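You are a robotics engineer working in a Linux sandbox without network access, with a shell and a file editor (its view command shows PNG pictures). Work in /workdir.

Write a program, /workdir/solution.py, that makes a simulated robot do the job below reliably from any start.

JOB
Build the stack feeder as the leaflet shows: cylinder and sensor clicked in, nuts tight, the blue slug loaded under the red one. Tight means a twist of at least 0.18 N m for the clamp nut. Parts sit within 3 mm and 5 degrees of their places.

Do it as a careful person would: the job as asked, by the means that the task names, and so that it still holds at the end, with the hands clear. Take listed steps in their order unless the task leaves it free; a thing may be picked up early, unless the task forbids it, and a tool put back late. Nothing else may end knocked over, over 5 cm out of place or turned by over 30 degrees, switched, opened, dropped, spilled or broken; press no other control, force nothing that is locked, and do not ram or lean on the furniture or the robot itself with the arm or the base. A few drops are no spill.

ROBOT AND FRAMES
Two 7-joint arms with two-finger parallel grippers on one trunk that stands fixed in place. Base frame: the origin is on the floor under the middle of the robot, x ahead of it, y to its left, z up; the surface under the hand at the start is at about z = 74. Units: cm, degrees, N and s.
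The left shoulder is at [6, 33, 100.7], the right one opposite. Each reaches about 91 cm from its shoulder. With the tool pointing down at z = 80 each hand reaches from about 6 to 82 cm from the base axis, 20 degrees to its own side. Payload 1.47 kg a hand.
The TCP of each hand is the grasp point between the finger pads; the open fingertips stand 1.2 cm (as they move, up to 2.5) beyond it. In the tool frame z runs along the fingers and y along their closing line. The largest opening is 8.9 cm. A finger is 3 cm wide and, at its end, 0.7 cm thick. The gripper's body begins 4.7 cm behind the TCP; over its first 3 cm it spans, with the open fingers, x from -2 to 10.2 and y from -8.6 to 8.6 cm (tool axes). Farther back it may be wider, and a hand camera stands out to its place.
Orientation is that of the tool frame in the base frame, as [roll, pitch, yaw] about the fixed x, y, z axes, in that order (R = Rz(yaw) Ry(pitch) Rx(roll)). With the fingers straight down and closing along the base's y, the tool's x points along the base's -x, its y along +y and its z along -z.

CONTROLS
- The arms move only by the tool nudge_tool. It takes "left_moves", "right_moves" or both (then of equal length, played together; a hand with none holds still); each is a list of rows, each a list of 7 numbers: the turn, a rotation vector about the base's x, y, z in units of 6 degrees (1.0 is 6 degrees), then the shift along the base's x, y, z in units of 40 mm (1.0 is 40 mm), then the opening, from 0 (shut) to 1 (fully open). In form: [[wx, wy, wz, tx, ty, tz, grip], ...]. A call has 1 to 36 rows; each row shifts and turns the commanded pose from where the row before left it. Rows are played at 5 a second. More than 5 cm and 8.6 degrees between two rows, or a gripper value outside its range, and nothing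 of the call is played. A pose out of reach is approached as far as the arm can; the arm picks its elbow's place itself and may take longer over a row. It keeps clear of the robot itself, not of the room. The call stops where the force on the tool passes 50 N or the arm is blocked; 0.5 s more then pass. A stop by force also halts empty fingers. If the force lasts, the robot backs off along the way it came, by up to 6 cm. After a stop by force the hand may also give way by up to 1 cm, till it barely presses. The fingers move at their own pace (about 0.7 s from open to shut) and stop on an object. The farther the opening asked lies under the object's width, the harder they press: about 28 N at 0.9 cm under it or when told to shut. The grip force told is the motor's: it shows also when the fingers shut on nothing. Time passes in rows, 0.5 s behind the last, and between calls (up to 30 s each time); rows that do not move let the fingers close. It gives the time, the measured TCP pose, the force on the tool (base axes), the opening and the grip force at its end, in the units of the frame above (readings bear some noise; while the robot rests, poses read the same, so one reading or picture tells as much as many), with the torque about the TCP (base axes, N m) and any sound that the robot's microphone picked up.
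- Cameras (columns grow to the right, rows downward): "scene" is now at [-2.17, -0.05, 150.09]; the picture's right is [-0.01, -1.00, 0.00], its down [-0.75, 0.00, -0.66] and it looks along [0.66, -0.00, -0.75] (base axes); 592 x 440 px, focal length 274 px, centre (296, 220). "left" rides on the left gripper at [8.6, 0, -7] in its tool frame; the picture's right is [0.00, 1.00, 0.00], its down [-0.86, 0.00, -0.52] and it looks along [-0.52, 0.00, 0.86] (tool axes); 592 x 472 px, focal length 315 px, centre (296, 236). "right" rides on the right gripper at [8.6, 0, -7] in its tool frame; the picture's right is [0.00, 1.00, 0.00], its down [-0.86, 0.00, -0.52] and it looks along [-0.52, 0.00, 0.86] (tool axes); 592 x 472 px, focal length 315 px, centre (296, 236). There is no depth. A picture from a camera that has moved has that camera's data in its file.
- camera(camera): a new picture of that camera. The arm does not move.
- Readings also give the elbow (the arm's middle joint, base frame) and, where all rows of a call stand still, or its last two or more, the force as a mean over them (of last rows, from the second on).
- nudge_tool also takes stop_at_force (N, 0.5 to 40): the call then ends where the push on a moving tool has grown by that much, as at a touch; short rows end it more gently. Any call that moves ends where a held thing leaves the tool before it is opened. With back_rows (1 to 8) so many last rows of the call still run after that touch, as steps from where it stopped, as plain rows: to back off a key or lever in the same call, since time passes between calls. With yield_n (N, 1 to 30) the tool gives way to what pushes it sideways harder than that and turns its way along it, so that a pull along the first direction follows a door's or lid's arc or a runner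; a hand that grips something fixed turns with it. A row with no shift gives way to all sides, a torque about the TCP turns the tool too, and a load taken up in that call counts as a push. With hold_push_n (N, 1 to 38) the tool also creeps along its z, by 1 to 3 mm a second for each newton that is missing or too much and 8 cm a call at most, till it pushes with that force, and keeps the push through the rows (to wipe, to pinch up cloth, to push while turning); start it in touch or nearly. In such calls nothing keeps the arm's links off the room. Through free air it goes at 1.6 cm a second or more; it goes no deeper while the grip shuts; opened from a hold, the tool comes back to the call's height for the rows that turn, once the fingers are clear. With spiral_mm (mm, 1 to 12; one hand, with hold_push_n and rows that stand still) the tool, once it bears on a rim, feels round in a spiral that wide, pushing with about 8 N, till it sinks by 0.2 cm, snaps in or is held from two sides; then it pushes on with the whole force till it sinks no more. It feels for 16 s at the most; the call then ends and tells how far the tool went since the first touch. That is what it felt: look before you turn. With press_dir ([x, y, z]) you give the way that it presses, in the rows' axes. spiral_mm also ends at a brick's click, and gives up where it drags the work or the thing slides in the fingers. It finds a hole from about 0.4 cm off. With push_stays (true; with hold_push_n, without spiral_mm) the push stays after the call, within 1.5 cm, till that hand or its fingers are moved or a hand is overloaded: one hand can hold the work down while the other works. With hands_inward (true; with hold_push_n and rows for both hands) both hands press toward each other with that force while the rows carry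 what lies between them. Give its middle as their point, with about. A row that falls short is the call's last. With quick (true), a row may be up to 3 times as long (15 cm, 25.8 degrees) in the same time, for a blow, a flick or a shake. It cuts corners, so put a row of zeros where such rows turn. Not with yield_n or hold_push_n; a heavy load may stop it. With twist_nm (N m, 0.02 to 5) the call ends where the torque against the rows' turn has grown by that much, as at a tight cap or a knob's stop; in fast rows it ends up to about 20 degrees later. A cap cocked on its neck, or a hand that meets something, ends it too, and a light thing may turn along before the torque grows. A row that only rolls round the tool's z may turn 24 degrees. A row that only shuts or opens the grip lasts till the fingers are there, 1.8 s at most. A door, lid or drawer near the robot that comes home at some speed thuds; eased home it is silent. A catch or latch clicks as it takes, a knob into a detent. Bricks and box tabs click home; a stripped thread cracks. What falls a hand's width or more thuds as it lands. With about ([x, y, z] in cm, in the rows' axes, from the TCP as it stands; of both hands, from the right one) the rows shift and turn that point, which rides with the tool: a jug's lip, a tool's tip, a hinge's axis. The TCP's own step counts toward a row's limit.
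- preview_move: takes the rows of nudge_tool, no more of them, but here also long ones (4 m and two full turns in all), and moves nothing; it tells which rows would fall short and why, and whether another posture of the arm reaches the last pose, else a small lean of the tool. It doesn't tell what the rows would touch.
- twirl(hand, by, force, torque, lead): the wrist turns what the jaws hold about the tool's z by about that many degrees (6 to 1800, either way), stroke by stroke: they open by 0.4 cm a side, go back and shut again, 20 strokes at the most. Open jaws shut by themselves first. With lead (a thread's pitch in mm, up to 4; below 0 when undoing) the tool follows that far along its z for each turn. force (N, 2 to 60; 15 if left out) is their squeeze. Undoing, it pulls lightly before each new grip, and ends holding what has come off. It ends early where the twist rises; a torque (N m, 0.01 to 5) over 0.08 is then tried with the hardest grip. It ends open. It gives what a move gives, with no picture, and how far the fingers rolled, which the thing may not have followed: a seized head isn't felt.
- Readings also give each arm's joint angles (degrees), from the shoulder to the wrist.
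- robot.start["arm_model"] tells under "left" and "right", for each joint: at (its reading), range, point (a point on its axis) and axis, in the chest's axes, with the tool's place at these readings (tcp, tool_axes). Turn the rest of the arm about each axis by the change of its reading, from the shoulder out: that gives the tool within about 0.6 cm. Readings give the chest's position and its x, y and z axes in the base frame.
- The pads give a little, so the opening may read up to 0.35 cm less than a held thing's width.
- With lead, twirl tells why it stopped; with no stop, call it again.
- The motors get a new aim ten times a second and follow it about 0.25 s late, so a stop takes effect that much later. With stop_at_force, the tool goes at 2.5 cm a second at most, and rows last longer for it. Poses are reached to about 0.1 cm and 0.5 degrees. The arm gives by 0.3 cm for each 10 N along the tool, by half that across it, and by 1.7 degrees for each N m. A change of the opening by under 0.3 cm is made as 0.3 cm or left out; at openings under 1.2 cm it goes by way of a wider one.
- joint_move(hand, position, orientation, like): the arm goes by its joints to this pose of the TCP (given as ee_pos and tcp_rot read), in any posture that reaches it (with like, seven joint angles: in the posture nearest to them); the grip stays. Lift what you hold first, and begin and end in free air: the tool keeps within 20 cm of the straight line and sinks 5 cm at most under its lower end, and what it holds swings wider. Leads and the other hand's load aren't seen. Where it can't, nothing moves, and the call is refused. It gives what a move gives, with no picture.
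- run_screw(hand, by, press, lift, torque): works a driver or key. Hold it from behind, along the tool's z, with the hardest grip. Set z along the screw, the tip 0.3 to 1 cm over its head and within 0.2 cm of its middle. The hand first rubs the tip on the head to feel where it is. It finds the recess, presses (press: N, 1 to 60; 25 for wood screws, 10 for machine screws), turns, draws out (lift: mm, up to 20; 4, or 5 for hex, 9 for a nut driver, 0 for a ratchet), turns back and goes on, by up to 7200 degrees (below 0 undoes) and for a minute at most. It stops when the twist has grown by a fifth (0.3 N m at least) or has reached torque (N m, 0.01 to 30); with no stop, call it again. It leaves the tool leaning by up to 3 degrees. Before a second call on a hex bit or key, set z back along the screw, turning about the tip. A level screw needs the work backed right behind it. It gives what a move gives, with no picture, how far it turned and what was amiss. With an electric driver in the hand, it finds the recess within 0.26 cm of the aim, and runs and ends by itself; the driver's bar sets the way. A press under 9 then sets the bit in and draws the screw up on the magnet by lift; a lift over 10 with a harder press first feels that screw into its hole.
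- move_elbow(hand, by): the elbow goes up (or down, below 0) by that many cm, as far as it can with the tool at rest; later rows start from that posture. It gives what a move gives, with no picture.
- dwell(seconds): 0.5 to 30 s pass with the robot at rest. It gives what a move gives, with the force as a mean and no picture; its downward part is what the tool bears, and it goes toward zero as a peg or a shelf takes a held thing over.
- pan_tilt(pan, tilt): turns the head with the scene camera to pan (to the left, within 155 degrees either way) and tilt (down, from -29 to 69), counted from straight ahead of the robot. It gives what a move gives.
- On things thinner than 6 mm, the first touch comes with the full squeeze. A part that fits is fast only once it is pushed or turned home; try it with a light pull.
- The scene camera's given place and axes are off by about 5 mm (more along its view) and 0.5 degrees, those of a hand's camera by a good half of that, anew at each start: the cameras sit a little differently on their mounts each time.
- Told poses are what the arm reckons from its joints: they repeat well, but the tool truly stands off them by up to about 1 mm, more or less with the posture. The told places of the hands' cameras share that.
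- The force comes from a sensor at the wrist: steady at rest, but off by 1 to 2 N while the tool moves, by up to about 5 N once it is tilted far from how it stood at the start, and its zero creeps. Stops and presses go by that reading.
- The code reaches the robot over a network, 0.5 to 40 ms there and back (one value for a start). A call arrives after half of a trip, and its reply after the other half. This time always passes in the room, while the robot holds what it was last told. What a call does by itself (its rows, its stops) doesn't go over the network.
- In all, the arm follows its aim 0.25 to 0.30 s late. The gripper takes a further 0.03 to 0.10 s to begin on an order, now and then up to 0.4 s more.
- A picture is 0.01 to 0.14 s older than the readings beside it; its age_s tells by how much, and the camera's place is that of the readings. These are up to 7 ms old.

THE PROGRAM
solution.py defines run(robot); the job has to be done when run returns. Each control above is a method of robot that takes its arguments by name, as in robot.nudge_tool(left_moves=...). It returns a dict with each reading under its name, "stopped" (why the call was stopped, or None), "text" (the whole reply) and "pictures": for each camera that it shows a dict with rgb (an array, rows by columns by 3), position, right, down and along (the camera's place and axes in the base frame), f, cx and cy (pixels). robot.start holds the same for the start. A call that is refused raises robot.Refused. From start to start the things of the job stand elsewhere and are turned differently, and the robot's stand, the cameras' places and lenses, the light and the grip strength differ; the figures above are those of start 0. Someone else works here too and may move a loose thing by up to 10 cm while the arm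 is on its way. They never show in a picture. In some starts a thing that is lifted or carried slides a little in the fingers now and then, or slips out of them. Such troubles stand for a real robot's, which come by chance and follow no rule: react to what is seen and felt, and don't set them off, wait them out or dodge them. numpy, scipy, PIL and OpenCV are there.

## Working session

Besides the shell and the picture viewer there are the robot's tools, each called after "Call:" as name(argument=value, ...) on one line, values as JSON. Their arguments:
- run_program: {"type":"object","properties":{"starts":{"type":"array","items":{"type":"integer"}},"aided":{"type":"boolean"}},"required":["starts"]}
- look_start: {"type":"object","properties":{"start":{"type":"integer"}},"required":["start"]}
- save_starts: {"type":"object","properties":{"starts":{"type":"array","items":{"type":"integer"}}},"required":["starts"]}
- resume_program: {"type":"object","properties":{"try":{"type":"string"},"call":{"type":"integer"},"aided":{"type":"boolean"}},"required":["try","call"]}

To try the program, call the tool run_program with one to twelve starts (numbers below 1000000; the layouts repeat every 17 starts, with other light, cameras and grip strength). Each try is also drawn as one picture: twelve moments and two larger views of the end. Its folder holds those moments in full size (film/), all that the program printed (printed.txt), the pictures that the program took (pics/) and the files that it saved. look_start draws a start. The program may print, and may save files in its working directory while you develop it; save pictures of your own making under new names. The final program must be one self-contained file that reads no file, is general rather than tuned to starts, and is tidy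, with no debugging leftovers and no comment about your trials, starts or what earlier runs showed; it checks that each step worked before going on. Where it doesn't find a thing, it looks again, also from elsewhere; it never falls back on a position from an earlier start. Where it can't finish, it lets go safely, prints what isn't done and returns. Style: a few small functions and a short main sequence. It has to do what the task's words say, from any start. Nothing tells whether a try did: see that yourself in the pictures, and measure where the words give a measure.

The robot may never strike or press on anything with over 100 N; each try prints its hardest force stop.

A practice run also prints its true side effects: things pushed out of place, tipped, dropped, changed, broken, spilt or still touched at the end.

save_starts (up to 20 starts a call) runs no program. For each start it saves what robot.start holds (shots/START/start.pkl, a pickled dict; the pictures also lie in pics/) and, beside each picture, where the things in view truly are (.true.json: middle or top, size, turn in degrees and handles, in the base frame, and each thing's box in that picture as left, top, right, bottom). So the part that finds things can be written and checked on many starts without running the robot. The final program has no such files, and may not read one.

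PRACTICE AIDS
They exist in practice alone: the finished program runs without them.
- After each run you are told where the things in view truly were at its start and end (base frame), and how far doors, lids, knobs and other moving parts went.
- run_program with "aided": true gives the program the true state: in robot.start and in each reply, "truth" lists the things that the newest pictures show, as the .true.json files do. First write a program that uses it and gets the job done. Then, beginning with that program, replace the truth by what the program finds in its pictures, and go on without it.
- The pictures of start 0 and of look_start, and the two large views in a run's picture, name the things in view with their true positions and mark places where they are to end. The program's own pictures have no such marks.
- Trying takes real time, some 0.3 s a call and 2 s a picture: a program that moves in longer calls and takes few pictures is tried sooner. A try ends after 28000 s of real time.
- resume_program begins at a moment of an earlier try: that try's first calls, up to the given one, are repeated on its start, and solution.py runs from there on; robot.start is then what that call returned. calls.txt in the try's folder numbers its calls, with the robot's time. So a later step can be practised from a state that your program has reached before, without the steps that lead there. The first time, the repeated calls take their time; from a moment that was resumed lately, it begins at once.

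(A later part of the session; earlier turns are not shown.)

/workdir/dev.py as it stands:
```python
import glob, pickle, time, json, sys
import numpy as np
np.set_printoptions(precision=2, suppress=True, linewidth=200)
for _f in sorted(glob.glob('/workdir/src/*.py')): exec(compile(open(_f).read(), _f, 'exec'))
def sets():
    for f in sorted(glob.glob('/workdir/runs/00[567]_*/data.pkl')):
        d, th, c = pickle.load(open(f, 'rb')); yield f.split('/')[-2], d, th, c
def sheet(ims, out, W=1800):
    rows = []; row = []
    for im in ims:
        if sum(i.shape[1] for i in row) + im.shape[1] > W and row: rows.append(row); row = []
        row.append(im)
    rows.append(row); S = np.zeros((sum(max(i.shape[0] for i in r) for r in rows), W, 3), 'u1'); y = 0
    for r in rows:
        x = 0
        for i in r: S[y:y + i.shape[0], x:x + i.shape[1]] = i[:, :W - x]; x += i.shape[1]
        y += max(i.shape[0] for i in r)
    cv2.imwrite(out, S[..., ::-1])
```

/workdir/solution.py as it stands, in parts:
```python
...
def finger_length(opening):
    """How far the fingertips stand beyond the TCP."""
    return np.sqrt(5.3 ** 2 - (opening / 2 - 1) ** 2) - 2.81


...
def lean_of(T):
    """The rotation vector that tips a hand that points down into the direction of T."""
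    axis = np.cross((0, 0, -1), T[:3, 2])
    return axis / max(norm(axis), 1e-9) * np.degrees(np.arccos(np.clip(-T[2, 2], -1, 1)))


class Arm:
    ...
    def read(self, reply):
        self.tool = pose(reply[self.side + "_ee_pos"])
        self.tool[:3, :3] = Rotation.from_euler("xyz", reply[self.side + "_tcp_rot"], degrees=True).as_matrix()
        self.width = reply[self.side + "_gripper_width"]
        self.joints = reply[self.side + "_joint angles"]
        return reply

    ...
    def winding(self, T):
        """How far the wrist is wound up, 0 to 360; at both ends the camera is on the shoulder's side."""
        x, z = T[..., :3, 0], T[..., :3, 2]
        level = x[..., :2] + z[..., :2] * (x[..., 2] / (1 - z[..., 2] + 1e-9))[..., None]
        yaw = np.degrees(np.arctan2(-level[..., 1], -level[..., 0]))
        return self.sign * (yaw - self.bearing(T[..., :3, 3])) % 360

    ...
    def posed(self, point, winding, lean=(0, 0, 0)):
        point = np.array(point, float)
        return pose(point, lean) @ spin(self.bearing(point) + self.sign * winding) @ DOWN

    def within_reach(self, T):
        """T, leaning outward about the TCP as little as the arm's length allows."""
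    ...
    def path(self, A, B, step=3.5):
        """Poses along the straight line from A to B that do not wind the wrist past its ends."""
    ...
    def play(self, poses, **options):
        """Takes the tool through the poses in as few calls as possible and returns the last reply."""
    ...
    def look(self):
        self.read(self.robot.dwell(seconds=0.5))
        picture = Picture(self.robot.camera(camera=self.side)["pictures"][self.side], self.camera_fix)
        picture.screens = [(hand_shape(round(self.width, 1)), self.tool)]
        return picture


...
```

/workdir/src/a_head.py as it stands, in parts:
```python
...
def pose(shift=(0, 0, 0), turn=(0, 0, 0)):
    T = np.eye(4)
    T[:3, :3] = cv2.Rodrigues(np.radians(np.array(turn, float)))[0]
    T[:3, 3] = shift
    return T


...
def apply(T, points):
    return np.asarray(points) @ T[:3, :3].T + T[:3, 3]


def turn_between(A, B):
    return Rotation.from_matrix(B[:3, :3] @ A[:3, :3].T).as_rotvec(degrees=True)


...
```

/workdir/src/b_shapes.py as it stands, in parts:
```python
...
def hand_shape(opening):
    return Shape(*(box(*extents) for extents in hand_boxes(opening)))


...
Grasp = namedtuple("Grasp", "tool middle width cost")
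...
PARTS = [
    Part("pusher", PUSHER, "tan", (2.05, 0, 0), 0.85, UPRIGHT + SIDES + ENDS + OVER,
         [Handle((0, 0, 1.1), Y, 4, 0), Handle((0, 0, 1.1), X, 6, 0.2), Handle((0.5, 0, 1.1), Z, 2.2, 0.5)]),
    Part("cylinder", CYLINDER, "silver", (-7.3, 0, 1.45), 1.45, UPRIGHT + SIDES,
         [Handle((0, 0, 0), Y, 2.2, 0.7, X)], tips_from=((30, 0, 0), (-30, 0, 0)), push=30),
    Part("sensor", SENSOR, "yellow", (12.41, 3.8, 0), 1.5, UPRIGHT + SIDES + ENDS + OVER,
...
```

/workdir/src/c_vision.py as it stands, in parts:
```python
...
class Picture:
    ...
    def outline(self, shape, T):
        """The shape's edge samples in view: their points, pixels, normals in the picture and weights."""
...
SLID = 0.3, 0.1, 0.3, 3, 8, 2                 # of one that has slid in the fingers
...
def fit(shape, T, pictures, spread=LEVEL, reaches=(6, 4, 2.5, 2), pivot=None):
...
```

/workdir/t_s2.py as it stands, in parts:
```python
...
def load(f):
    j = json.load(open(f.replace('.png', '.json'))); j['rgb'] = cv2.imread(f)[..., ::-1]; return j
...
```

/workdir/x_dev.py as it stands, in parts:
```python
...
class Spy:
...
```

```bash
cd /workdir; cat > show.sh <<'EOF'
#!/bin/bash
sed -E 's/ ?\|? ?(left|right) joints allow a turn about the tool.s z of: \[[^]]*\]//g; s/the force on the tool changed by as much as was asked; the commanded pose.*got/TOUCH/; s/; the commanded pose is now the measured one//' runs/$1*/printed.txt | grep -v "nudge_tool \]$\|twirl \]$\|joint_move \]$\|dwell \]$\|nudge_tool {[^}]*}\]$" | cut -c1-${2:-250}
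EOF
chmod +x show.sh; ./show.sh 011 | head -130
```

```text
calibrated left [-0.02 -0.06  0.24] [-0.1   0.22 -0.19] [69.6   0.18 75.2 ] 0.85
calibrated right [0.08 0.03 0.06] [ 0.15  0.09 -0.48] [69.63  0.22 75.2 ] 0.85
===== pusher [31]
recognised pusher [ 53.19 -11.85  74.  ] [ 52.94 -11.82  74.  ] [-0. -0.  2.] 0.81 [0.83 0.92]
plan pusher right True 4 pick lean [-0. -0. -0.] 203.0 place lean [-0. -0. -0.] 296.0 [69.6 -1.8 75.2] [  0.  -0. -90.]
  before grasp [-0.03  0.01 -0.  ] [-0.  -0.   0.2] 0.68
  gripped 4.0 [ 0.07  0.03 -0.06] [-0.4  0.1 -0.1]
  in hand [-0.   -0.07  0.01] [-0. -0. -0.] 0.66 26  in hand [-0.13 -0.07  0.13] [-0.3 -0.9 -0.1] 0.82 46
  base [-0.06  0.   -0.02] [ 0.  -0.  -0.1] 0.73 miss [-0.02 -0.13 -1.91] [-1.1 -0.3 -0.2]
  in hand [-0.    0.02 -0.03] [0. 0. 0.] 0.82 46  in hand [-0.01  0.02 -0.02] [0.1 0.  0.1] 0.82 46
  base [-0.06  0.   -0.02] [ 0.01 -0.   -0.11] 0.73 miss [ 0.05 -0.06 -1.39] [-0.1 -0.3  0.3]
    [53 t=104.9 nudge_tool {'stop_at_force': 4}] | stopped in row 15 (right hand): TOUCH
  lowered True [ 0.04  0.02 -0.08]
  placed [ 0.06  0.01 -0.07] [ 0.3 -0.5  0.1] 0.86
===== cylinder [57]
recognised cylinder [82.4  22.33 74.  ] [81.98 23.18 75.3 ] [ 88. -21. -21.] 0.69 [0.93 0.91]
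plan cylinder left False 2.2 pick lean [ 13. -24.   0.] 159.0 place lean [-37. -16.  -0.] 191.0 [50.9 27.2 75.8] [30.  0.  0.]
  before grasp [-0.02  0.02 -0.  ] [-0.   0.   0.3] 0.64
  gripped 2.2 [-0.02 -0.   -0.09] [ 0.1 -0.1  0.5]
  in hand [-0.   -0.1  -0.07] [ 0. -0. -0.] 0.54 17  in hand [-0.04 -0.07  0.02] [ 1.   0.8 -0.3] 0.61 30
    [79 t=158.8 nudge_tool {'stop_at_force': 2.5}] | stopped in row 14 (left hand): TOUCH
  set down True [ 0.03 -0.03 -0.01]
recognised cylinder [51.65 27.67 74.  ] [50.87 27.69 75.3 ] [-0. -0.  4.] 0.72 [0.95 0.65]
plan cylinder left True 2.2 pick lean [-0. -0. -0.] 191.0 place lean [-0. -0. -0.] 112.0 [69.6  7.5 76.7] [  0.  -0. -90.]
  before grasp [-0.03  0.02 -0.  ] [-0. -0. -0.] 0.7
  gripped 2.2 [-0.11  0.03 -0.06] [-0.1 -0.  -0.1]
  in hand [-0.   -0.14 -0.05] [-0.  0.  0.] 0.48 5  in hand [-0.17 -0.15  0.06] [ 0.1  0.1 -0.1] 0.59 29
  base [ 0.03 -0.01 -0.01] [-0.   -0.    0.13] 0.77 miss [-0.1  -0.23 -2.55] [ 0.2  0.1 -0.4]
  in hand [ 0.    0.01 -0.  ] [ 0.  0. -0.] 0.6 30  in hand [ 0.    0.01 -0.  ] [-0.1  0.1 -0.1] 0.61 31
  base [ 0.04 -0.02  0.  ] [ 0.   -0.    0.11] 0.77 miss [-0.01 -0.02 -1.98] [0.2 0.1 0.1]
    [105 t=205.9 nudge_tool {'stop_at_force': 4}] | stopped in row 15 (left hand): TOUCH
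  lowered True [ 0.06 -0.    0.56]
    [106 t=212.9 nudge_tool {'hold_push_n': 30, 'spiral_mm': 2}] | the left tool went since the first touch: [-0.06, 0.07, -0.62] | heard: snap | stopped in row 8 (left hand): it sank and bears again, or is held from two sides
      keys ['stopped', 'text', 't', "left joints allow a turn about the tool's z of", 'the left tool went since the first touch', 'heard', 'stopped in row 8 (left hand)', 'pictures']
  pressed [ 0.02  0.11 -0.07]
  placed [ 0.   -0.01  0.04] [-0.4  0.3 -0.1] 0.68
===== sensor [110]
recognised sensor [62.11 30.06 74.  ] [64.08 30.94 74.84] [ 81. -46. -46.] 0.83 [1. 1.]
plan sensor left False 2 pick lean [ 0. -0.  0.] 215.0 place lean [-0.  0. -0.] 274.0 [54.  32.  74.8] [90.  0.  0.]
  before grasp [-0.03  0.01 -0.  ] [ 0.  -0.   0.3] 0.74
  gripped 2.0 [-0.05  0.01 -0.01] [-0.1  0.  -0.4]
  in hand [-0.    0.06 -0.05] [ 0.  0. -0.] 0.61 14  in hand [-0.12  0.08  0.12] [-0.1  0.8 -0.5] 0.8 29
    [132 t=259.8 nudge_tool {'stop_at_force': 2.5}] | stopped in row 14 (left hand): TOUCH
  set down True [ 0.02  0.07 -0.08]
recognised sensor [53.65 30.32 74.  ] [54.03 32.07 74.84] [90. -0. -0.] 0.73 [0.99 0.98]
plan sensor left False 2 pick lean [30. -0.  0.] 95.0 place lean [-52.  30.   0.] 80.0 [51.3 14.3 74. ] [  0.   0. -30.]
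  before grasp [ 0.03 -0.06 -0.  ] [-0.  -0.   0.2] 0.84
  gripped 2.04 [-0.06 -0.01  0.04] [-0.  -0.3  0.1]
  in hand [-0.   -0.2  -0.19] [-0. -0. -0.] 0.63 10  in hand [-0.33 -0.13  0.13] [-1.5 -0.8 -0.4] 0.82 19
    [156 t=313.0 nudge_tool {'stop_at_force': 2.5}] | stopped in row 17 (left hand): TOUCH
  set down True [ 0.17 -0.03 -0.29]
recognised sensor [52.3  14.86 74.  ] [51.39 14.22 74.04] [ -0.  -0. -29.] 0.71 [0.51 1.  ]
plan sensor right True 2 pick lean [-0. -0. -0.] 166.0 place lean [-0. -0. -0.] 197.0 [ 73.5 -12.2  75.2] [  0.  -0. -90.]
  before grasp [-0.08  0.04 -0.  ] [-0.   0.   0.3] 0.64
  gripped 2.0 [-0.   -0.03 -0.07] [ 0.3 -0.1  0.3]
  in hand [0.   0.11 0.01] [ 0.  0. -0.] 0.56 7  in hand [ 0.39  0.12 -0.31] [ 1.8 -2.1  1.6] 0.79 21
  base [-0.1   0.02 -0.04] [ 0.   -0.   -0.04] 0.88 miss [-0.51 -0.01 -3.1 ] [-1.9 -2.1  1.1]
  in hand [-0.    0.   -0.03] [ 0.  0. -0.] 0.68 14  in hand [-0.48 -0.04  0.54] [-0.9  3.3 -0.3] 0.84 26
  base [-0.13  0.   -0.02] [-0.   -0.   -0.06] 0.87 miss [ 0.35  0.06 -1.4 ] [ 0.7  3.4 -0.2]
  in hand [ 0.   -0.03 -0.  ] [ 0.  0. -0.] 0.8 24  in hand [ 0.03 -0.03 -0.03] [ 0.  -0.1 -0.7] 0.81 24
  base [-0.1   0.02 -0.04] [ 0.   -0.   -0.01] 0.84 miss [ 0.01 -0.03 -1.97] [ 0.1 -0.1  0.3]
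    [187 t=372.9 nudge_tool {'stop_at_force': 4}] | stopped in row 9 (right hand): TOUCH
  lowered True [-0.03  0.05  1.34]
    [188 t=376.1 nudge_tool {'hold_push_n': 25, 'spiral_mm': 2}] | the right tool went since the first touch: [-0.1, -0.09, -1.19] | heard: snap | stopped in row 8 (right hand): it sank and bears again, or is held from two sides
      keys ['stopped', 'text', 't', "right joints allow a turn about the tool's z of", 'the right tool went since the first touch', 'heard', 'stopped in row 8 (right hand)', 'pictures']
  pressed [-0.18  0.02  0.05]
  placed [-0.02 -0.03  0.11] [-0.2 -0.3  0.9] 0.88
===== bridge [192]
recognised bridge [ 59.81 -31.36  74.  ] [ 59.53 -30.82  74.  ] [-0. -0. -8.] 0.74 [0.7  0.61]
plan bridge right True 5.6 pick lean [-0. -0. -0.] 101.0 place lean [-0. -0. -0.] 202.0 [69.6 -7.  75.2] [  0.  -0. -90.]
  before grasp [ 0.03  0.03 -0.  ] [-0.   0.   0.2] 0.72
  gripped 5.6 [-0.01 -0.01  0.07] [-0.3 -0.1 -0.1]
  in hand [0.   0.02 0.18] [ 0.  0. -0.] 0.53 26  in hand [0.05 0.03 0.06] [-0.4 -0.3 -0.3] 0.61 52
  base [-0.08  0.05 -0.01] [-0.   -0.   -0.11] 0.87 miss [-0.07  0.08 -5.4 ] [-0.  -0.2 -0. ]
  in hand [0.   0.03 0.06] [-0.  0.  0.] 0.55 31  in hand [ 0.08  0.04 -0.11] [-0.3 -0.3 -0.2] 0.61 50
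  base [-0.06  0.05  0.  ] [-0.   -0.   -0.13] 0.87 miss [ 0.06  0.09 -4.89] [-0.  -0.2 -0.1]
    [217 t=437.1 nudge_tool {'stop_at_force': 4}] | stopped in row 8 (right hand): TOUCH
  lowered True [-0.05 -0.03 -0.17]
  placed [ 0.05 -0.02 -0.05] [-0.1 -0.1  0.3] 0.7
===== near nut [221]
recognised near nut [ 73.75 -26.51  74.  ] [ 72.89 -26.14  74.  ] [  -0.   -0. -159.] 0.72 [0.99 0.98]
plan near nut right True 2.6 pick lean [-0. -0. -0.] 255.0 place lean [-0. -0. -0.] 181.0 [65.4 -7.  78.7] [  0.  -0. -67.]
  before grasp [ 0.01 -0.08 -0.  ] [-0. -0.  0.] 0.58
  gripped 2.56 [ 0.03 -0.   -0.06] [ 0.1  0.  -0. ]
  in hand [-0.    0.11 -0.04] [0. 0. 0.] 0.48 3  in hand [-0.31  0.08  0.21] [-0.6  2.1 -0.4] 0.71 24
  base [-0.09  0.06 -0.01] [ 0.   -0.   -0.05] 0.78 miss [ 0.04  0.19 -1.97] [-0.1  2.2 -0.5]
  in hand [0.   0.03 0.07] [-0.  0. -0.] 0.72 25  in hand [-0.    0.03  0.07] [-0.3 -0.  -0.2] 0.72 25
  base [-0.06  0.04 -0.03] [ 0.   -0.   -0.04] 0.77 miss [ 0.04  0.03 -1.51] [-0.  -0.   0.1]
    [245 t=486.7 nudge_tool {'stop_at_force': 4}] | stopped in row 10 (right hand): TOUCH
  lowered True [-0.19 -0.11  0.42]
    [246 t=503.9 nudge_tool {'hold_push_n': 8, 'spiral_mm': 2}] | the right tool went since the first touch: [-0.11, -0.04, -0.04]
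      keys ['stopped', 'text', 't', "right joints allow a turn about the tool's z of", 'the right tool went since the first touch', 'pictures']
  pressed [-0.11 -0.09  0.38]
TROUBLE the right hand did not get to its aim: None [250]
recognised near nut [60.18 10.36 74.  ] [59.24  9.86 74.  ] [ -0.  -0. -33.] 0.79 [0.99 0.98]
plan near nut right True 2.6 pick lean [-0.  0.  0.] 207.0 place lean [-0. -0. -0.] 271.0 [65.4 -7.  78.7] [   0.   -0. -112.]
  before grasp [-0.02  0.04 -0.  ] [-0.  -0.   0.1] 0.67
  gripped 2.56 [-0.06 -0.05  0.04] [0.3 0.2 0.1]
    [272 t=562.0 nudge_tool ] | heard: thud
TROUBLE the right hand did not get to its aim: None [273]
recognised near nut [ 68.69 -16.17  74.  ] [ 67.13 -16.08  74.  ] [  0.   0. 113.] 0.64 [0.98 0.95]
plan near nut right True 2.6 pick lean [-0.  0.  0.] 173.0 place lean [-0. -0. -0.] 203.0 [65.4 -7.  78.7] [-0. -0. 90.]
  before grasp [ 0.07 -0.01 -0.  ] [ 0.  -0.   0.1] 0.64
  gripped 2.56 [-0.08  0.09  0.27] [ 0.2  0.4 -0. ]
    [292 t=607.1 nudge_tool ] | stopped in row 3 (right hand): the held thing left the tool
TROUBLE the right hand did not get to its aim: stopped in row 3 (right hand): the held thing left the tool [294]
recognised near nut [ 70.79 -15.9   74.  ] [ 70.41 -17.71  74.93] [-50.  67.  60.] 0.65 [1. 1.]
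TROUBLE no hand can get at it [304]
recognised near nut [ 70.79 -15.9   74.  ] [ 70.41 -17.71  74.93] [-50.  67.  60.] 0.67 [1. 1.]
TROUBLE no hand can get at it [314]
recognised near nut [ 70.79 -15.9   74.  ] [ 70.43 -17.73  74.93] [-50.  67.  61.] 0.66 [1. 1.]
TROUBLE no hand can get at it [324]
recognised near nut [ 70.79 -15.9   74.  ] [ 70.41 -17.73  74.93] [-50.  67.  60.] 0.64 [0.99 1.  ]
TROUBLE no hand can get at it [334]
recognised near nut [ 70.79 -15.9   74.  ] [ 70.4  -17.69  74.93] [-50.  67.  60.] 0.66 [1. 1.]
TROUBLE no hand can get at it [344]
recognised near nut [ 70.79 -15.9   74.  ] [ 70.4  -17.7   74.93] [-50.  67.  60.] 0.67 [1. 1.]
TROUBLE no hand can get at it [354]
recognised near nut [ 70.79 -15.9   74.  ] [ 70.41 -17.71  74.93] [-50.  67.  60.] 0.67 [1. 1.]
TROUBLE no hand can get at it [364]
Not done: near nut, far nut, tube, blue slug, red slug. With the near nut: no hand can get at it.
```

```bash
cd /workdir; sed -n '244,252p;266,275p;288,295p' runs/011_start35/calls.txt | tr '\n' ';'; grep -n "\[24[5-9] \|\[250 \|\[26[6-9] \|\[27[0-3] " runs/011_start35/printed.txt | cut -c1-250; ls runs/011_start35 | grep "dbg_2[4-9]" | tr '\n' ' '; python - <<'EOF'
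from dev import *
fs = sorted(glob.glob('runs/011_start35/dbg_2[4-9]*.jpg') + glob.glob('runs/011_start35/dbg_30*.jpg'))
sheet([cv2.putText(cv2.resize(cv2.imread(f)[..., ::-1], None, fx=.5, fy=.5, interpolation=cv2.INTER_AREA), f[-9:-4], (5, 25), 0, .8, (255, 0, 0), 2) for f in fs if 'b.jpg' not in f][:9], 'v/a.png')
EOF
```

```text
244 484.0 s camera;245 486.7 s nudge_tool;246 503.9 s nudge_tool;247 505.3 s nudge_tool;248 506.2 s nudge_tool;249 507.0 s nudge_tool;250 508.6 s nudge_tool;251 513.4 s nudge_tool;252 516.2 s joint_move;266 551.4 s nudge_tool;267 554.2 s nudge_tool;268 555.2 s nudge_tool;269 556.3 s nudge_tool;270 559.7 s nudge_tool;271 561.1 s nudge_tool;272 562.0 s nudge_tool;273 563.8 s nudge_tool;274 568.4 s nudge_tool;275 572.8 s joint_move;288 601.5 s nudge_tool;289 602.5 s nudge_tool;290 603.7 s nudge_tool;291 605.7 s nudge_tool;292 607.1 s nudge_tool;293 608.2 s nudge_tool;294 610.0 s nudge_tool;295 614.6 s nudge_tool;201:    [245 t=486.7 nudge_tool {'stop_at_force': 4}] right joints allow a turn about the tool's z of: [190.0, -190.0] | stopped in row 10 (right hand): the force on the tool changed by as much as was asked; the commanded pose now lies on the row's l
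203:    [246 t=503.9 nudge_tool {'hold_push_n': 8, 'spiral_mm': 2}] right joints allow a turn about the tool's z of: [190.0, -200.0] | the right tool went since the first touch: [-0.11, -0.04, -0.04]
206:    [247 t=505.3 nudge_tool ] right joints allow a turn about the tool's z of: [190.0, -190.0]
207:    [248 t=506.2 nudge_tool ] right joints allow a turn about the tool's z of: [190.0, -200.0]
208:    [249 t=507.0 nudge_tool ] right joints allow a turn about the tool's z of: [190.0, -200.0]
209:    [250 t=508.6 nudge_tool ] right joints allow a turn about the tool's z of: [190.0, -190.0]
220:    [266 t=551.4 nudge_tool ] right joints allow a turn about the tool's z of: [150.0, -220.0]
221:    [267 t=554.2 nudge_tool {'stop_at_force': 5}] right joints allow a turn about the tool's z of: [150.0, -220.0]
222:    [268 t=555.2 nudge_tool ] right joints allow a turn about the tool's z of: [150.0, -220.0]
224:    [269 t=556.3 nudge_tool ] right joints allow a turn about the tool's z of: [150.0, -220.0]
225:    [270 t=559.7 nudge_tool ] right joints allow a turn about the tool's z of: [90.0, -290.0]
226:    [271 t=561.1 nudge_tool ] right joints allow a turn about the tool's z of: [90.0, -290.0]
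227:    [272 t=562.0 nudge_tool ] right joints allow a turn about the tool's z of: [90.0, -290.0] | heard: thud
228:    [273 t=563.8 nudge_tool ] right joints allow a turn about the tool's z of: [90.0, -290.0]
dbg_241.jpg dbg_241b.jpg dbg_244.jpg dbg_244b.jpg dbg_260r.jpg dbg_265.jpg dbg_283r.jpg dbg_286.jpg 
```

View /workdir/v/a.png

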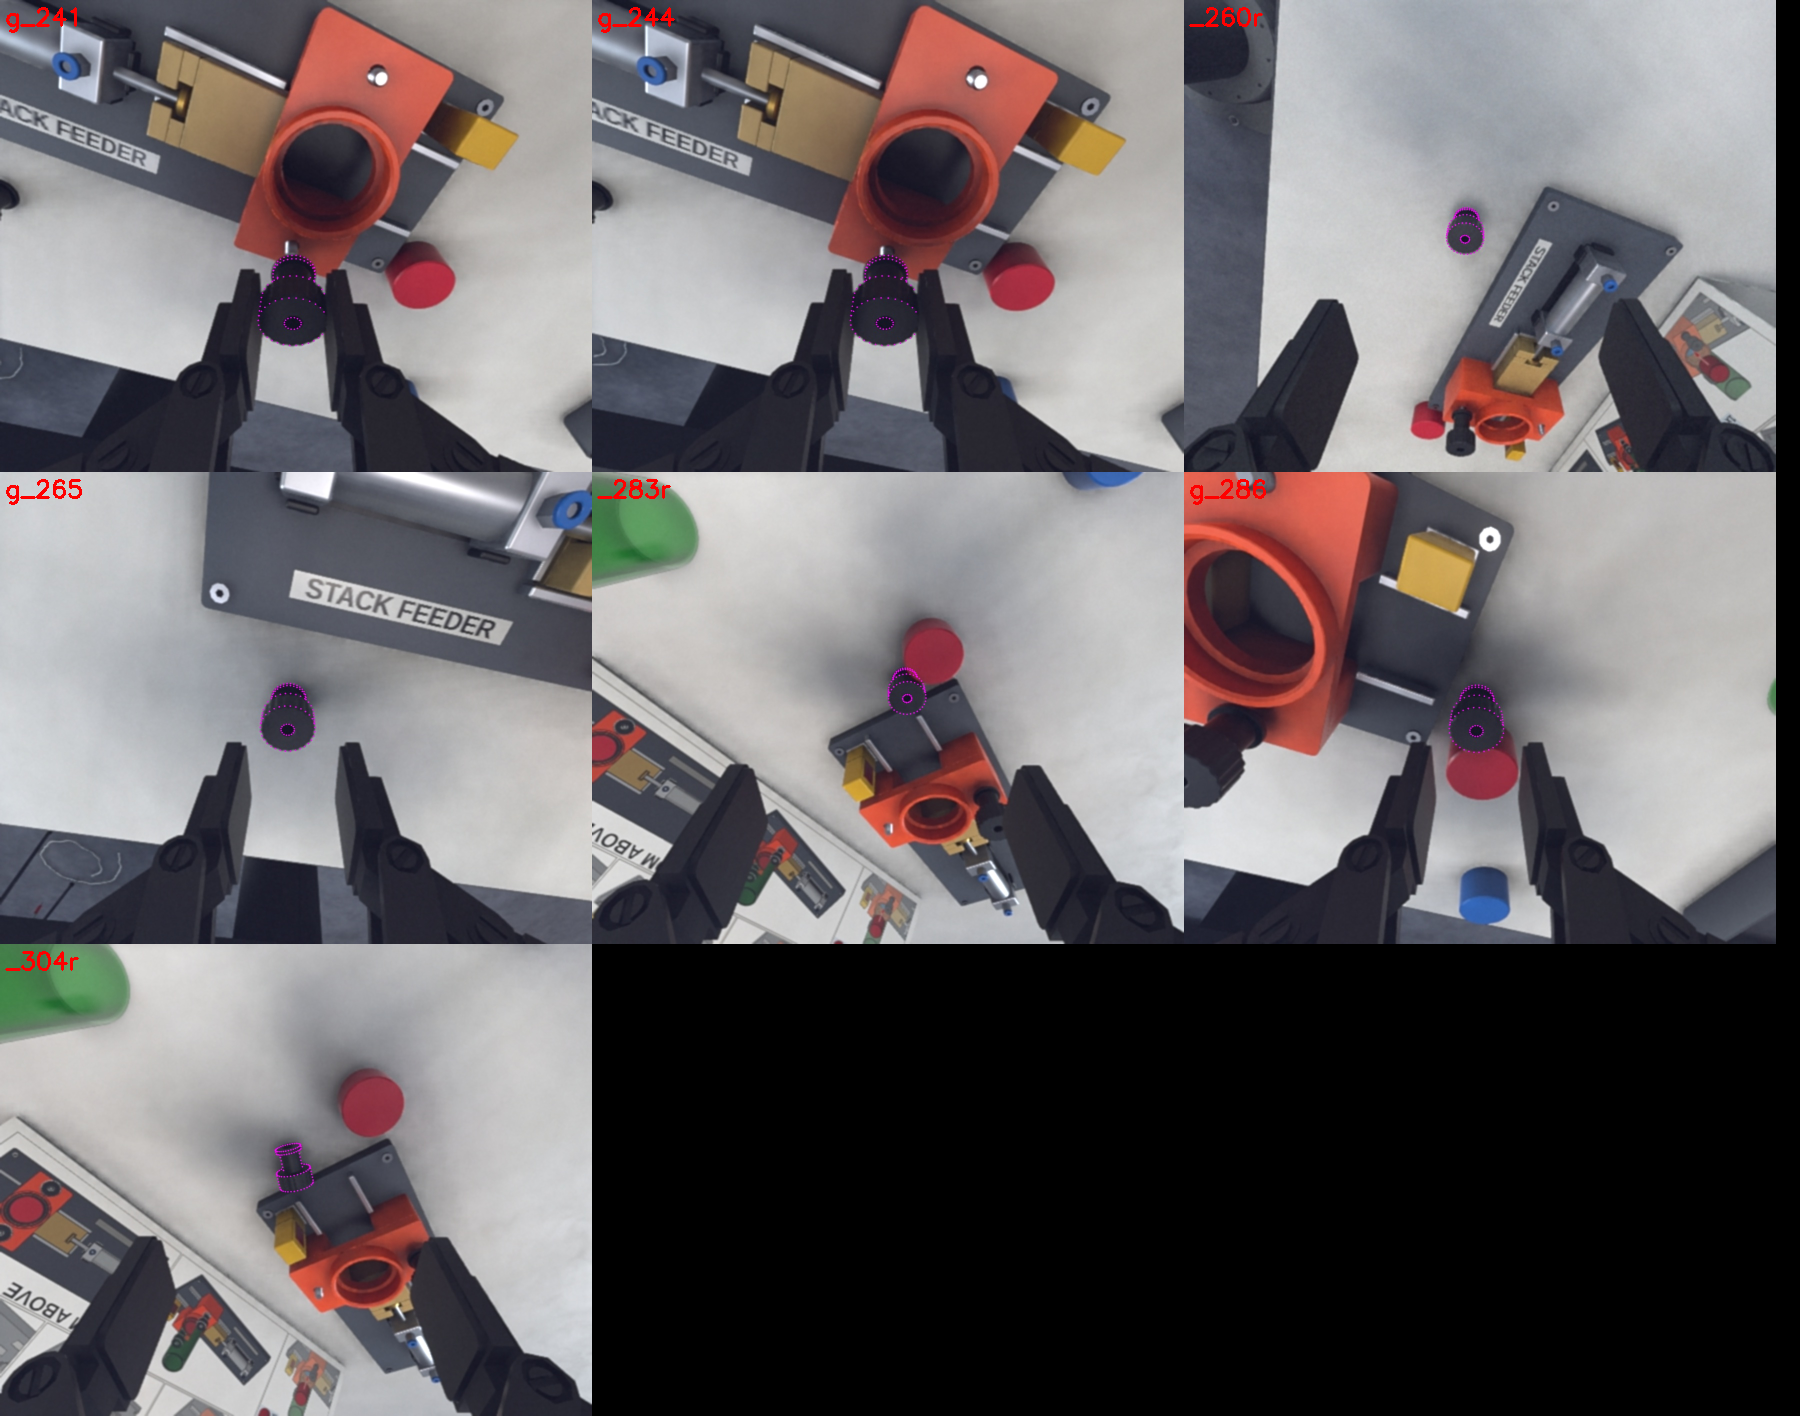

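```bash
cd /workdir; cat > x_r.py <<'EOF'

def run(robot):
    robot = Spy(robot)
    arm = Arm.__new__(Arm); arm.robot = robot; arm.side = 'right'; arm.sign = -1; arm.shoulder = np.array([6, -33, 100.7]); arm.opening = 0; arm.camera_fix = np.eye(4)
    arm.read(robot.start)
    print(robot.start['text'][:1500])
    def st(tag, r=None): print(tag, arm.tool[:3, 3], lean_of(arm.tool), arm.winding(arm.tool).round(), arm.width, r and r['right_wrist_force'])
    st('start')
    arm.opening = 3.4; st('opened', arm.play([arm.tool]))
    T = arm.within_reach(arm.posed(np.array([65.35, -6.96, 78.7]) + (2.2 + finger_length(2.6)) * Z, arm.winding(arm.tool)))
    print('want', T[:3, 3], len(arm.path(arm.tool, T)))
    st('went', arm.play(arm.path(arm.tool, T)))
    st('dwell', arm.read(robot.dwell(seconds=0.5)))
    st('went', arm.play(arm.path(arm.tool, T)))
    for k in range(4):
        r = arm.read(robot.twirl(hand='right', by=1800, lead=1, torque=0.28)); st('twirl', r)
        print({k: v for k, v in r.items() if not k.startswith(('left_', 'right_', 'chest', 'head', 'text'))})
        if r['stopped']: break
    arm.look()
EOF
cat src/*.py x_dev.py x_r.py > solution.py
```

```text
(no output)
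```

Call:
resume_program(try="011_start35", call=246)

```text
start 35: the program ran to its end; ended at 666 s after 9 calls; force stops 0; side effects: none; picture: runs/012_start35/film.png
truly, at the start (base frame, cm): feed pusher middle [52.9, -11.8, 75.1], turned 1.0 degrees; tube bridge middle [59.5, -30.8, 76.3], turned -8.0 degrees; stack tube middle [75.2, -32.6, 79.0], turned 100.0 degrees; test slug middle [51.3, -23.3, 75.2], turned -136.0 degrees; test slug middle [64.4, -16.6, 75.2], turned 42.0 degrees; feed cylinder middle [83.1, 22.1, 75.3], turned -27.0 degrees; light sensor middle [62.3, 29.9, 74.8], turned -59.0 degrees; clamp nut middle [72.8, -26.1, 75.5], turned -19.0 degrees; clamp nut middle [59.1, 9.9, 75.5], turned 67.0 degrees; camera tray middle [66.5, -54.5, 75.7], turned -90.0 degrees
truly, at the end (base frame, cm): feed pusher middle [69.5, -1.8, 76.3], turned -90.0 degrees; tube bridge middle [69.6, -7.0, 77.5], turned -90.0 degrees; stack tube middle [75.2, -32.6, 79.0], turned 100.0 degrees; test slug middle [51.3, -23.3, 75.2], turned -136.0 degrees; test slug middle [64.4, -16.6, 75.2], turned 42.0 degrees; feed cylinder middle [69.5, 5.9, 77.2], turned -90.0 degrees; light sensor middle [73.3, -12.2, 77.4], turned -89.0 degrees; clamp nut middle [65.3, -7.0, 80.2], turned 45.0 degrees; clamp nut middle [59.1, 9.9, 75.5], turned 67.0 degrees; leaflet middle [92.3, -7.1, 87.3], turned -81.0 degrees
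-60.9]
left_wrist_force: [0.0, 0.2, -0.3]
left_mean force: [-0.01, 0.07, -0.15]
left_moment: [-0.01, -0.02, 0.0]
left_gripper_width: 8.88
left_finger_force: 0.1
left_joint angles: [-28.0, -33.6, -0.9, 136.9, -0.3, 76.7, -89.6]
left_elbow: [-4.5, 27.5, 127.98]
right_ee_pos: [65.41, -6.91, 83.61]
right_tcp_rot: [-179.6, -0.1, 20.7]
right_wrist_force: [6.7, 3.1, 6.5]
right_mean force: [0.99, 0.97, 7.05]
right_moment: [-0.11, -0.01, 0.01]
right_gripper_width: 2.52
right_finger_force: 27.7
right_joint angles: [24.9, 42.7, -1.8, 77.3, 1.9, 59.9, 1.9]
right_elbow: [27.59, -23.2, 118.72]
right joints allow a turn about the tool's z of: [190.0, -200.0]
the right tool went since the first touch: [-0.11, -0.04, -0.04]
chest position: [-0.0, 0.03, 100.7]
chest axes: [[1.0, 0.0, 0.0], [0.0, 1.0, -0.0001], [0.0, 0.0001, 1.0]]
head pan, tilt: [-0.1, 49.9]
start [65.41 -6.91 83.61] [0.41 0.05 0.  ] 183.0 2.52 None
    [1 t=505.3 nudge_tool ] right joints allow a turn about the tool's z of: [190.0, -190.0]
opened [65.41 -6.91 83.6 ] [0.41 0.05 0.  ] 183.0 3.44 [0.3, 0.2, -0.3]
want [65.35 -6.96 83.38] 1
    [2 t=506.1 nudge_tool ] right joints allow a turn about the tool's z of: [190.0, -200.0]
went [64.91 -7.09 82.67] [-0.58  0.95  0.  ] 183.0 3.44 [0.5, 0.6, -0.1]
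dwell [64.9  -7.12 82.63] [-0.62  1.05  0.  ] 183.0 3.44 [0.4, 0.4, -0.4]
    [4 t=507.9 nudge_tool ] right joints allow a turn about the tool's z of: [190.0, -200.0]
went [65.36 -6.93 83.37] [ 0.07 -0.19  0.  ] 183.0 3.44 [0.7, 0.3, -0.2]
    [5 t=570.8 twirl ] fingers rolled: 1070.0 | strokes: 7
      keys ['stopped', 'text', 't', 'fingers rolled', 'strokes', 'pictures']
twirl [65.28 -6.93 82.94] [-0.73 -0.54 -0.  ] 353.0 3.8 [0.2, 0.1, -0.6]
{'stopped': None, 't': 570.8, 'fingers rolled': 1070.0, 'strokes': 7, 'pictures': {}}
    [6 t=632.0 twirl ] fingers rolled: 900.0 | strokes: 6
      keys ['stopped', 'text', 't', 'fingers rolled', 'strokes', 'pictures']
twirl [65.3  -6.83 82.75] [-0.47 -0.39 -0.  ] 353.0 3.8 [0.5, 0.4, -0.7]
{'stopped': None, 't': 632.0, 'fingers rolled': 900.0, 'strokes': 6, 'pictures': {}}
    [7 t=664.5 twirl ] fingers rolled: 205.0 | strokes: 4 | stopped: the twist at the wrist rose to the torque asked for
      keys ['stopped', 'text', 't', 'fingers rolled', 'strokes', 'pictures']
twirl [65.3  -6.93 82.66] [-0.2 -0.2 -0. ] 203.0 3.8 [0.3, 0.7, -0.9]
{'stopped': 'the twist at the wrist rose to the torque asked for', 't': 664.5, 'fingers rolled': 205.0, 'strokes': 4, 'pictures': {}}
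```

```bash
cd /workdir; cat > t_hold.py <<'EOF'
from dev import *
P = {p.name: p for p in PARTS}
for run in sys.argv[1:]:
  last = None
  for f in sorted(glob.glob(f'runs/{run}*/hold_*.pkl')):
    h = pickle.load(open(f, 'rb')); part = P[h['part']]; g = Grasp(*h['grasp']); n = int(f[-7:-4])
    if last is None or n - last > 8: offset = h['offset']
    last = n
    pic = Picture(h['shot'], h['fix']); pic.screens = [(hand_shape(round(h['width'], 1)), h['tool'])]
    T = h['tool'] @ offset; pivot = h['tool'] @ pose(apply(offset, g.middle)); s = f'{n} {part.name[:6]:6}'
    for spread in [(0.02, 0.1, 0.02, .1, .15, .1), (0.012, 0.1, 0.02, .05, .05, .05), SLID]:
        q = fit(part.shape, T, [pic], spread, (10, 6, 4, 2.5, 2), pivot); c = inv(pivot) @ q.pose @ inv(T) @ pivot
        s += ' | %5.2f %5.2f %5.2f  %4.1f %4.1f %4.1f  %.2f' % (*c[:3, 3], *turn_between(np.eye(4), c), q.support)
    print(s)
EOF
python t_hold.py 011
```

```text
49 pusher | -0.01 -0.07  0.02   0.0 -0.1 -0.0  0.68 | -0.01 -0.07  0.01   0.0 -0.0 -0.0  0.67 | -0.12 -0.07  0.12  -0.2 -0.8 -0.1  0.82
52 pusher | -0.02 -0.05  0.01  -0.0 -0.0  0.0  0.69 | -0.01 -0.05 -0.00  -0.0 -0.0 -0.0  0.66 | -0.13 -0.05  0.11  -0.2 -0.8 -0.0  0.81
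77 cylind | -0.02 -0.09 -0.01   0.0 -0.0 -0.1  0.54 | -0.01 -0.10 -0.01   0.0 -0.0 -0.0  0.54 | -0.04 -0.07  0.02   1.0  0.8 -0.3  0.61
101 cylind | -0.06 -0.14 -0.02  -0.0  0.2  0.0  0.49 | -0.02 -0.14 -0.02  -0.0  0.0  0.0  0.50 | -0.16 -0.15  0.05   0.1  0.1 -0.1  0.58
104 cylind | -0.07 -0.15 -0.01   0.0  0.2 -0.1  0.51 | -0.02 -0.16 -0.02   0.0 -0.0 -0.0  0.50 | -0.13 -0.15  0.03   0.2  0.3 -0.1  0.58
130 sensor | -0.03  0.06 -0.01   0.0  0.1 -0.0  0.64 | -0.02  0.06 -0.02   0.0  0.0 -0.0  0.62 | -0.12  0.08  0.12   0.0  0.8 -0.5  0.80
154 sensor | -0.05 -0.18 -0.05  -0.0  0.0 -0.0  0.34 | -0.01 -0.18 -0.02  -0.0  0.0 -0.0  0.21 | -0.33 -0.13  0.13  -1.5 -0.8 -0.4  0.82
180 sensor |  0.01  0.11 -0.00   0.0  0.0 -0.0  0.58 |  0.00  0.11  0.00   0.0  0.0 -0.0  0.57 |  0.33  0.04 -0.26  -1.6 -1.5 -0.1  0.67
183 sensor |  0.04  0.12  0.04   0.0 -0.0  0.0  0.67 |  0.01  0.12  0.04   0.0 -0.0 -0.0  0.57 | -0.08  0.08  0.22   0.7  1.1  0.8  0.84
186 sensor |  0.01 -0.00  0.01  -0.0 -0.0  0.0  0.56 |  0.00 -0.00  0.01  -0.0  0.0  0.0  0.57 |  0.51 -0.04 -0.52  -1.4 -2.8 -0.9  0.73
212 bridge |  0.05  0.03  0.05  -0.0 -0.2 -0.1  0.59 |  0.04  0.02  0.05  -0.0 -0.0 -0.0  0.56 |  0.05  0.03  0.06  -0.4 -0.3 -0.3  0.61
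215 bridge |  0.08  0.06  0.06  -0.0 -0.2 -0.1  0.59 |  0.06  0.05  0.07  -0.0 -0.1 -0.0  0.54 |  0.08  0.06  0.07  -0.2 -0.3 -0.2  0.61
241 near n | -0.02  0.10 -0.01   0.0 -0.0  0.0  0.47 | -0.00  0.10 -0.01   0.0  0.0  0.0  0.45 | -0.29  0.08  0.18  -0.5  2.0 -0.1  0.70
244 near n | -0.01  0.14  0.00   0.0 -0.0 -0.0  0.52 | -0.00  0.14  0.00   0.0 -0.0 -0.0  0.52 | -0.27  0.11  0.23  -0.6  2.0 -0.1  0.72
```

```bash
cd /workdir; cat > t_hv.py <<'EOF'
from dev import *
P = {p.name: p for p in PARTS}; ims = []
for n in sys.argv[2:]:
    h = pickle.load(open(glob.glob(f'runs/{sys.argv[1]}*/hold_{n}.pkl')[0], 'rb')); part = P[h['part']]
    pic = Picture(h['shot'], h['fix']); pic.screens = [(hand_shape(round(h['width'], 1)), h['tool'])]
    K = 4; im = cv2.resize(np.clip(pic.image ** .7 * 240, 0, 255).astype('u1'), None, fx=K, fy=K, interpolation=cv2.INTER_CUBIC)
    px = pic.outline(part.shape, h['tool'] @ h['offset'])[1]
    for p in px: cv2.circle(im, tuple(np.round((p * K + (K - 1) / 2) * 8).astype(int)), 12, (255, 0, 255), -1, cv2.LINE_AA, 3)
    c = (px.mean(0) * K).astype(int); ims.append(im[max(0, c[1] - 330):c[1] + 330, c[0] - 300:c[0] + 300])
sheet(ims, 'v/a.png')
EOF
python t_hv.py 011 180 154 130 241 049 101
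```

```text
(no output)
```

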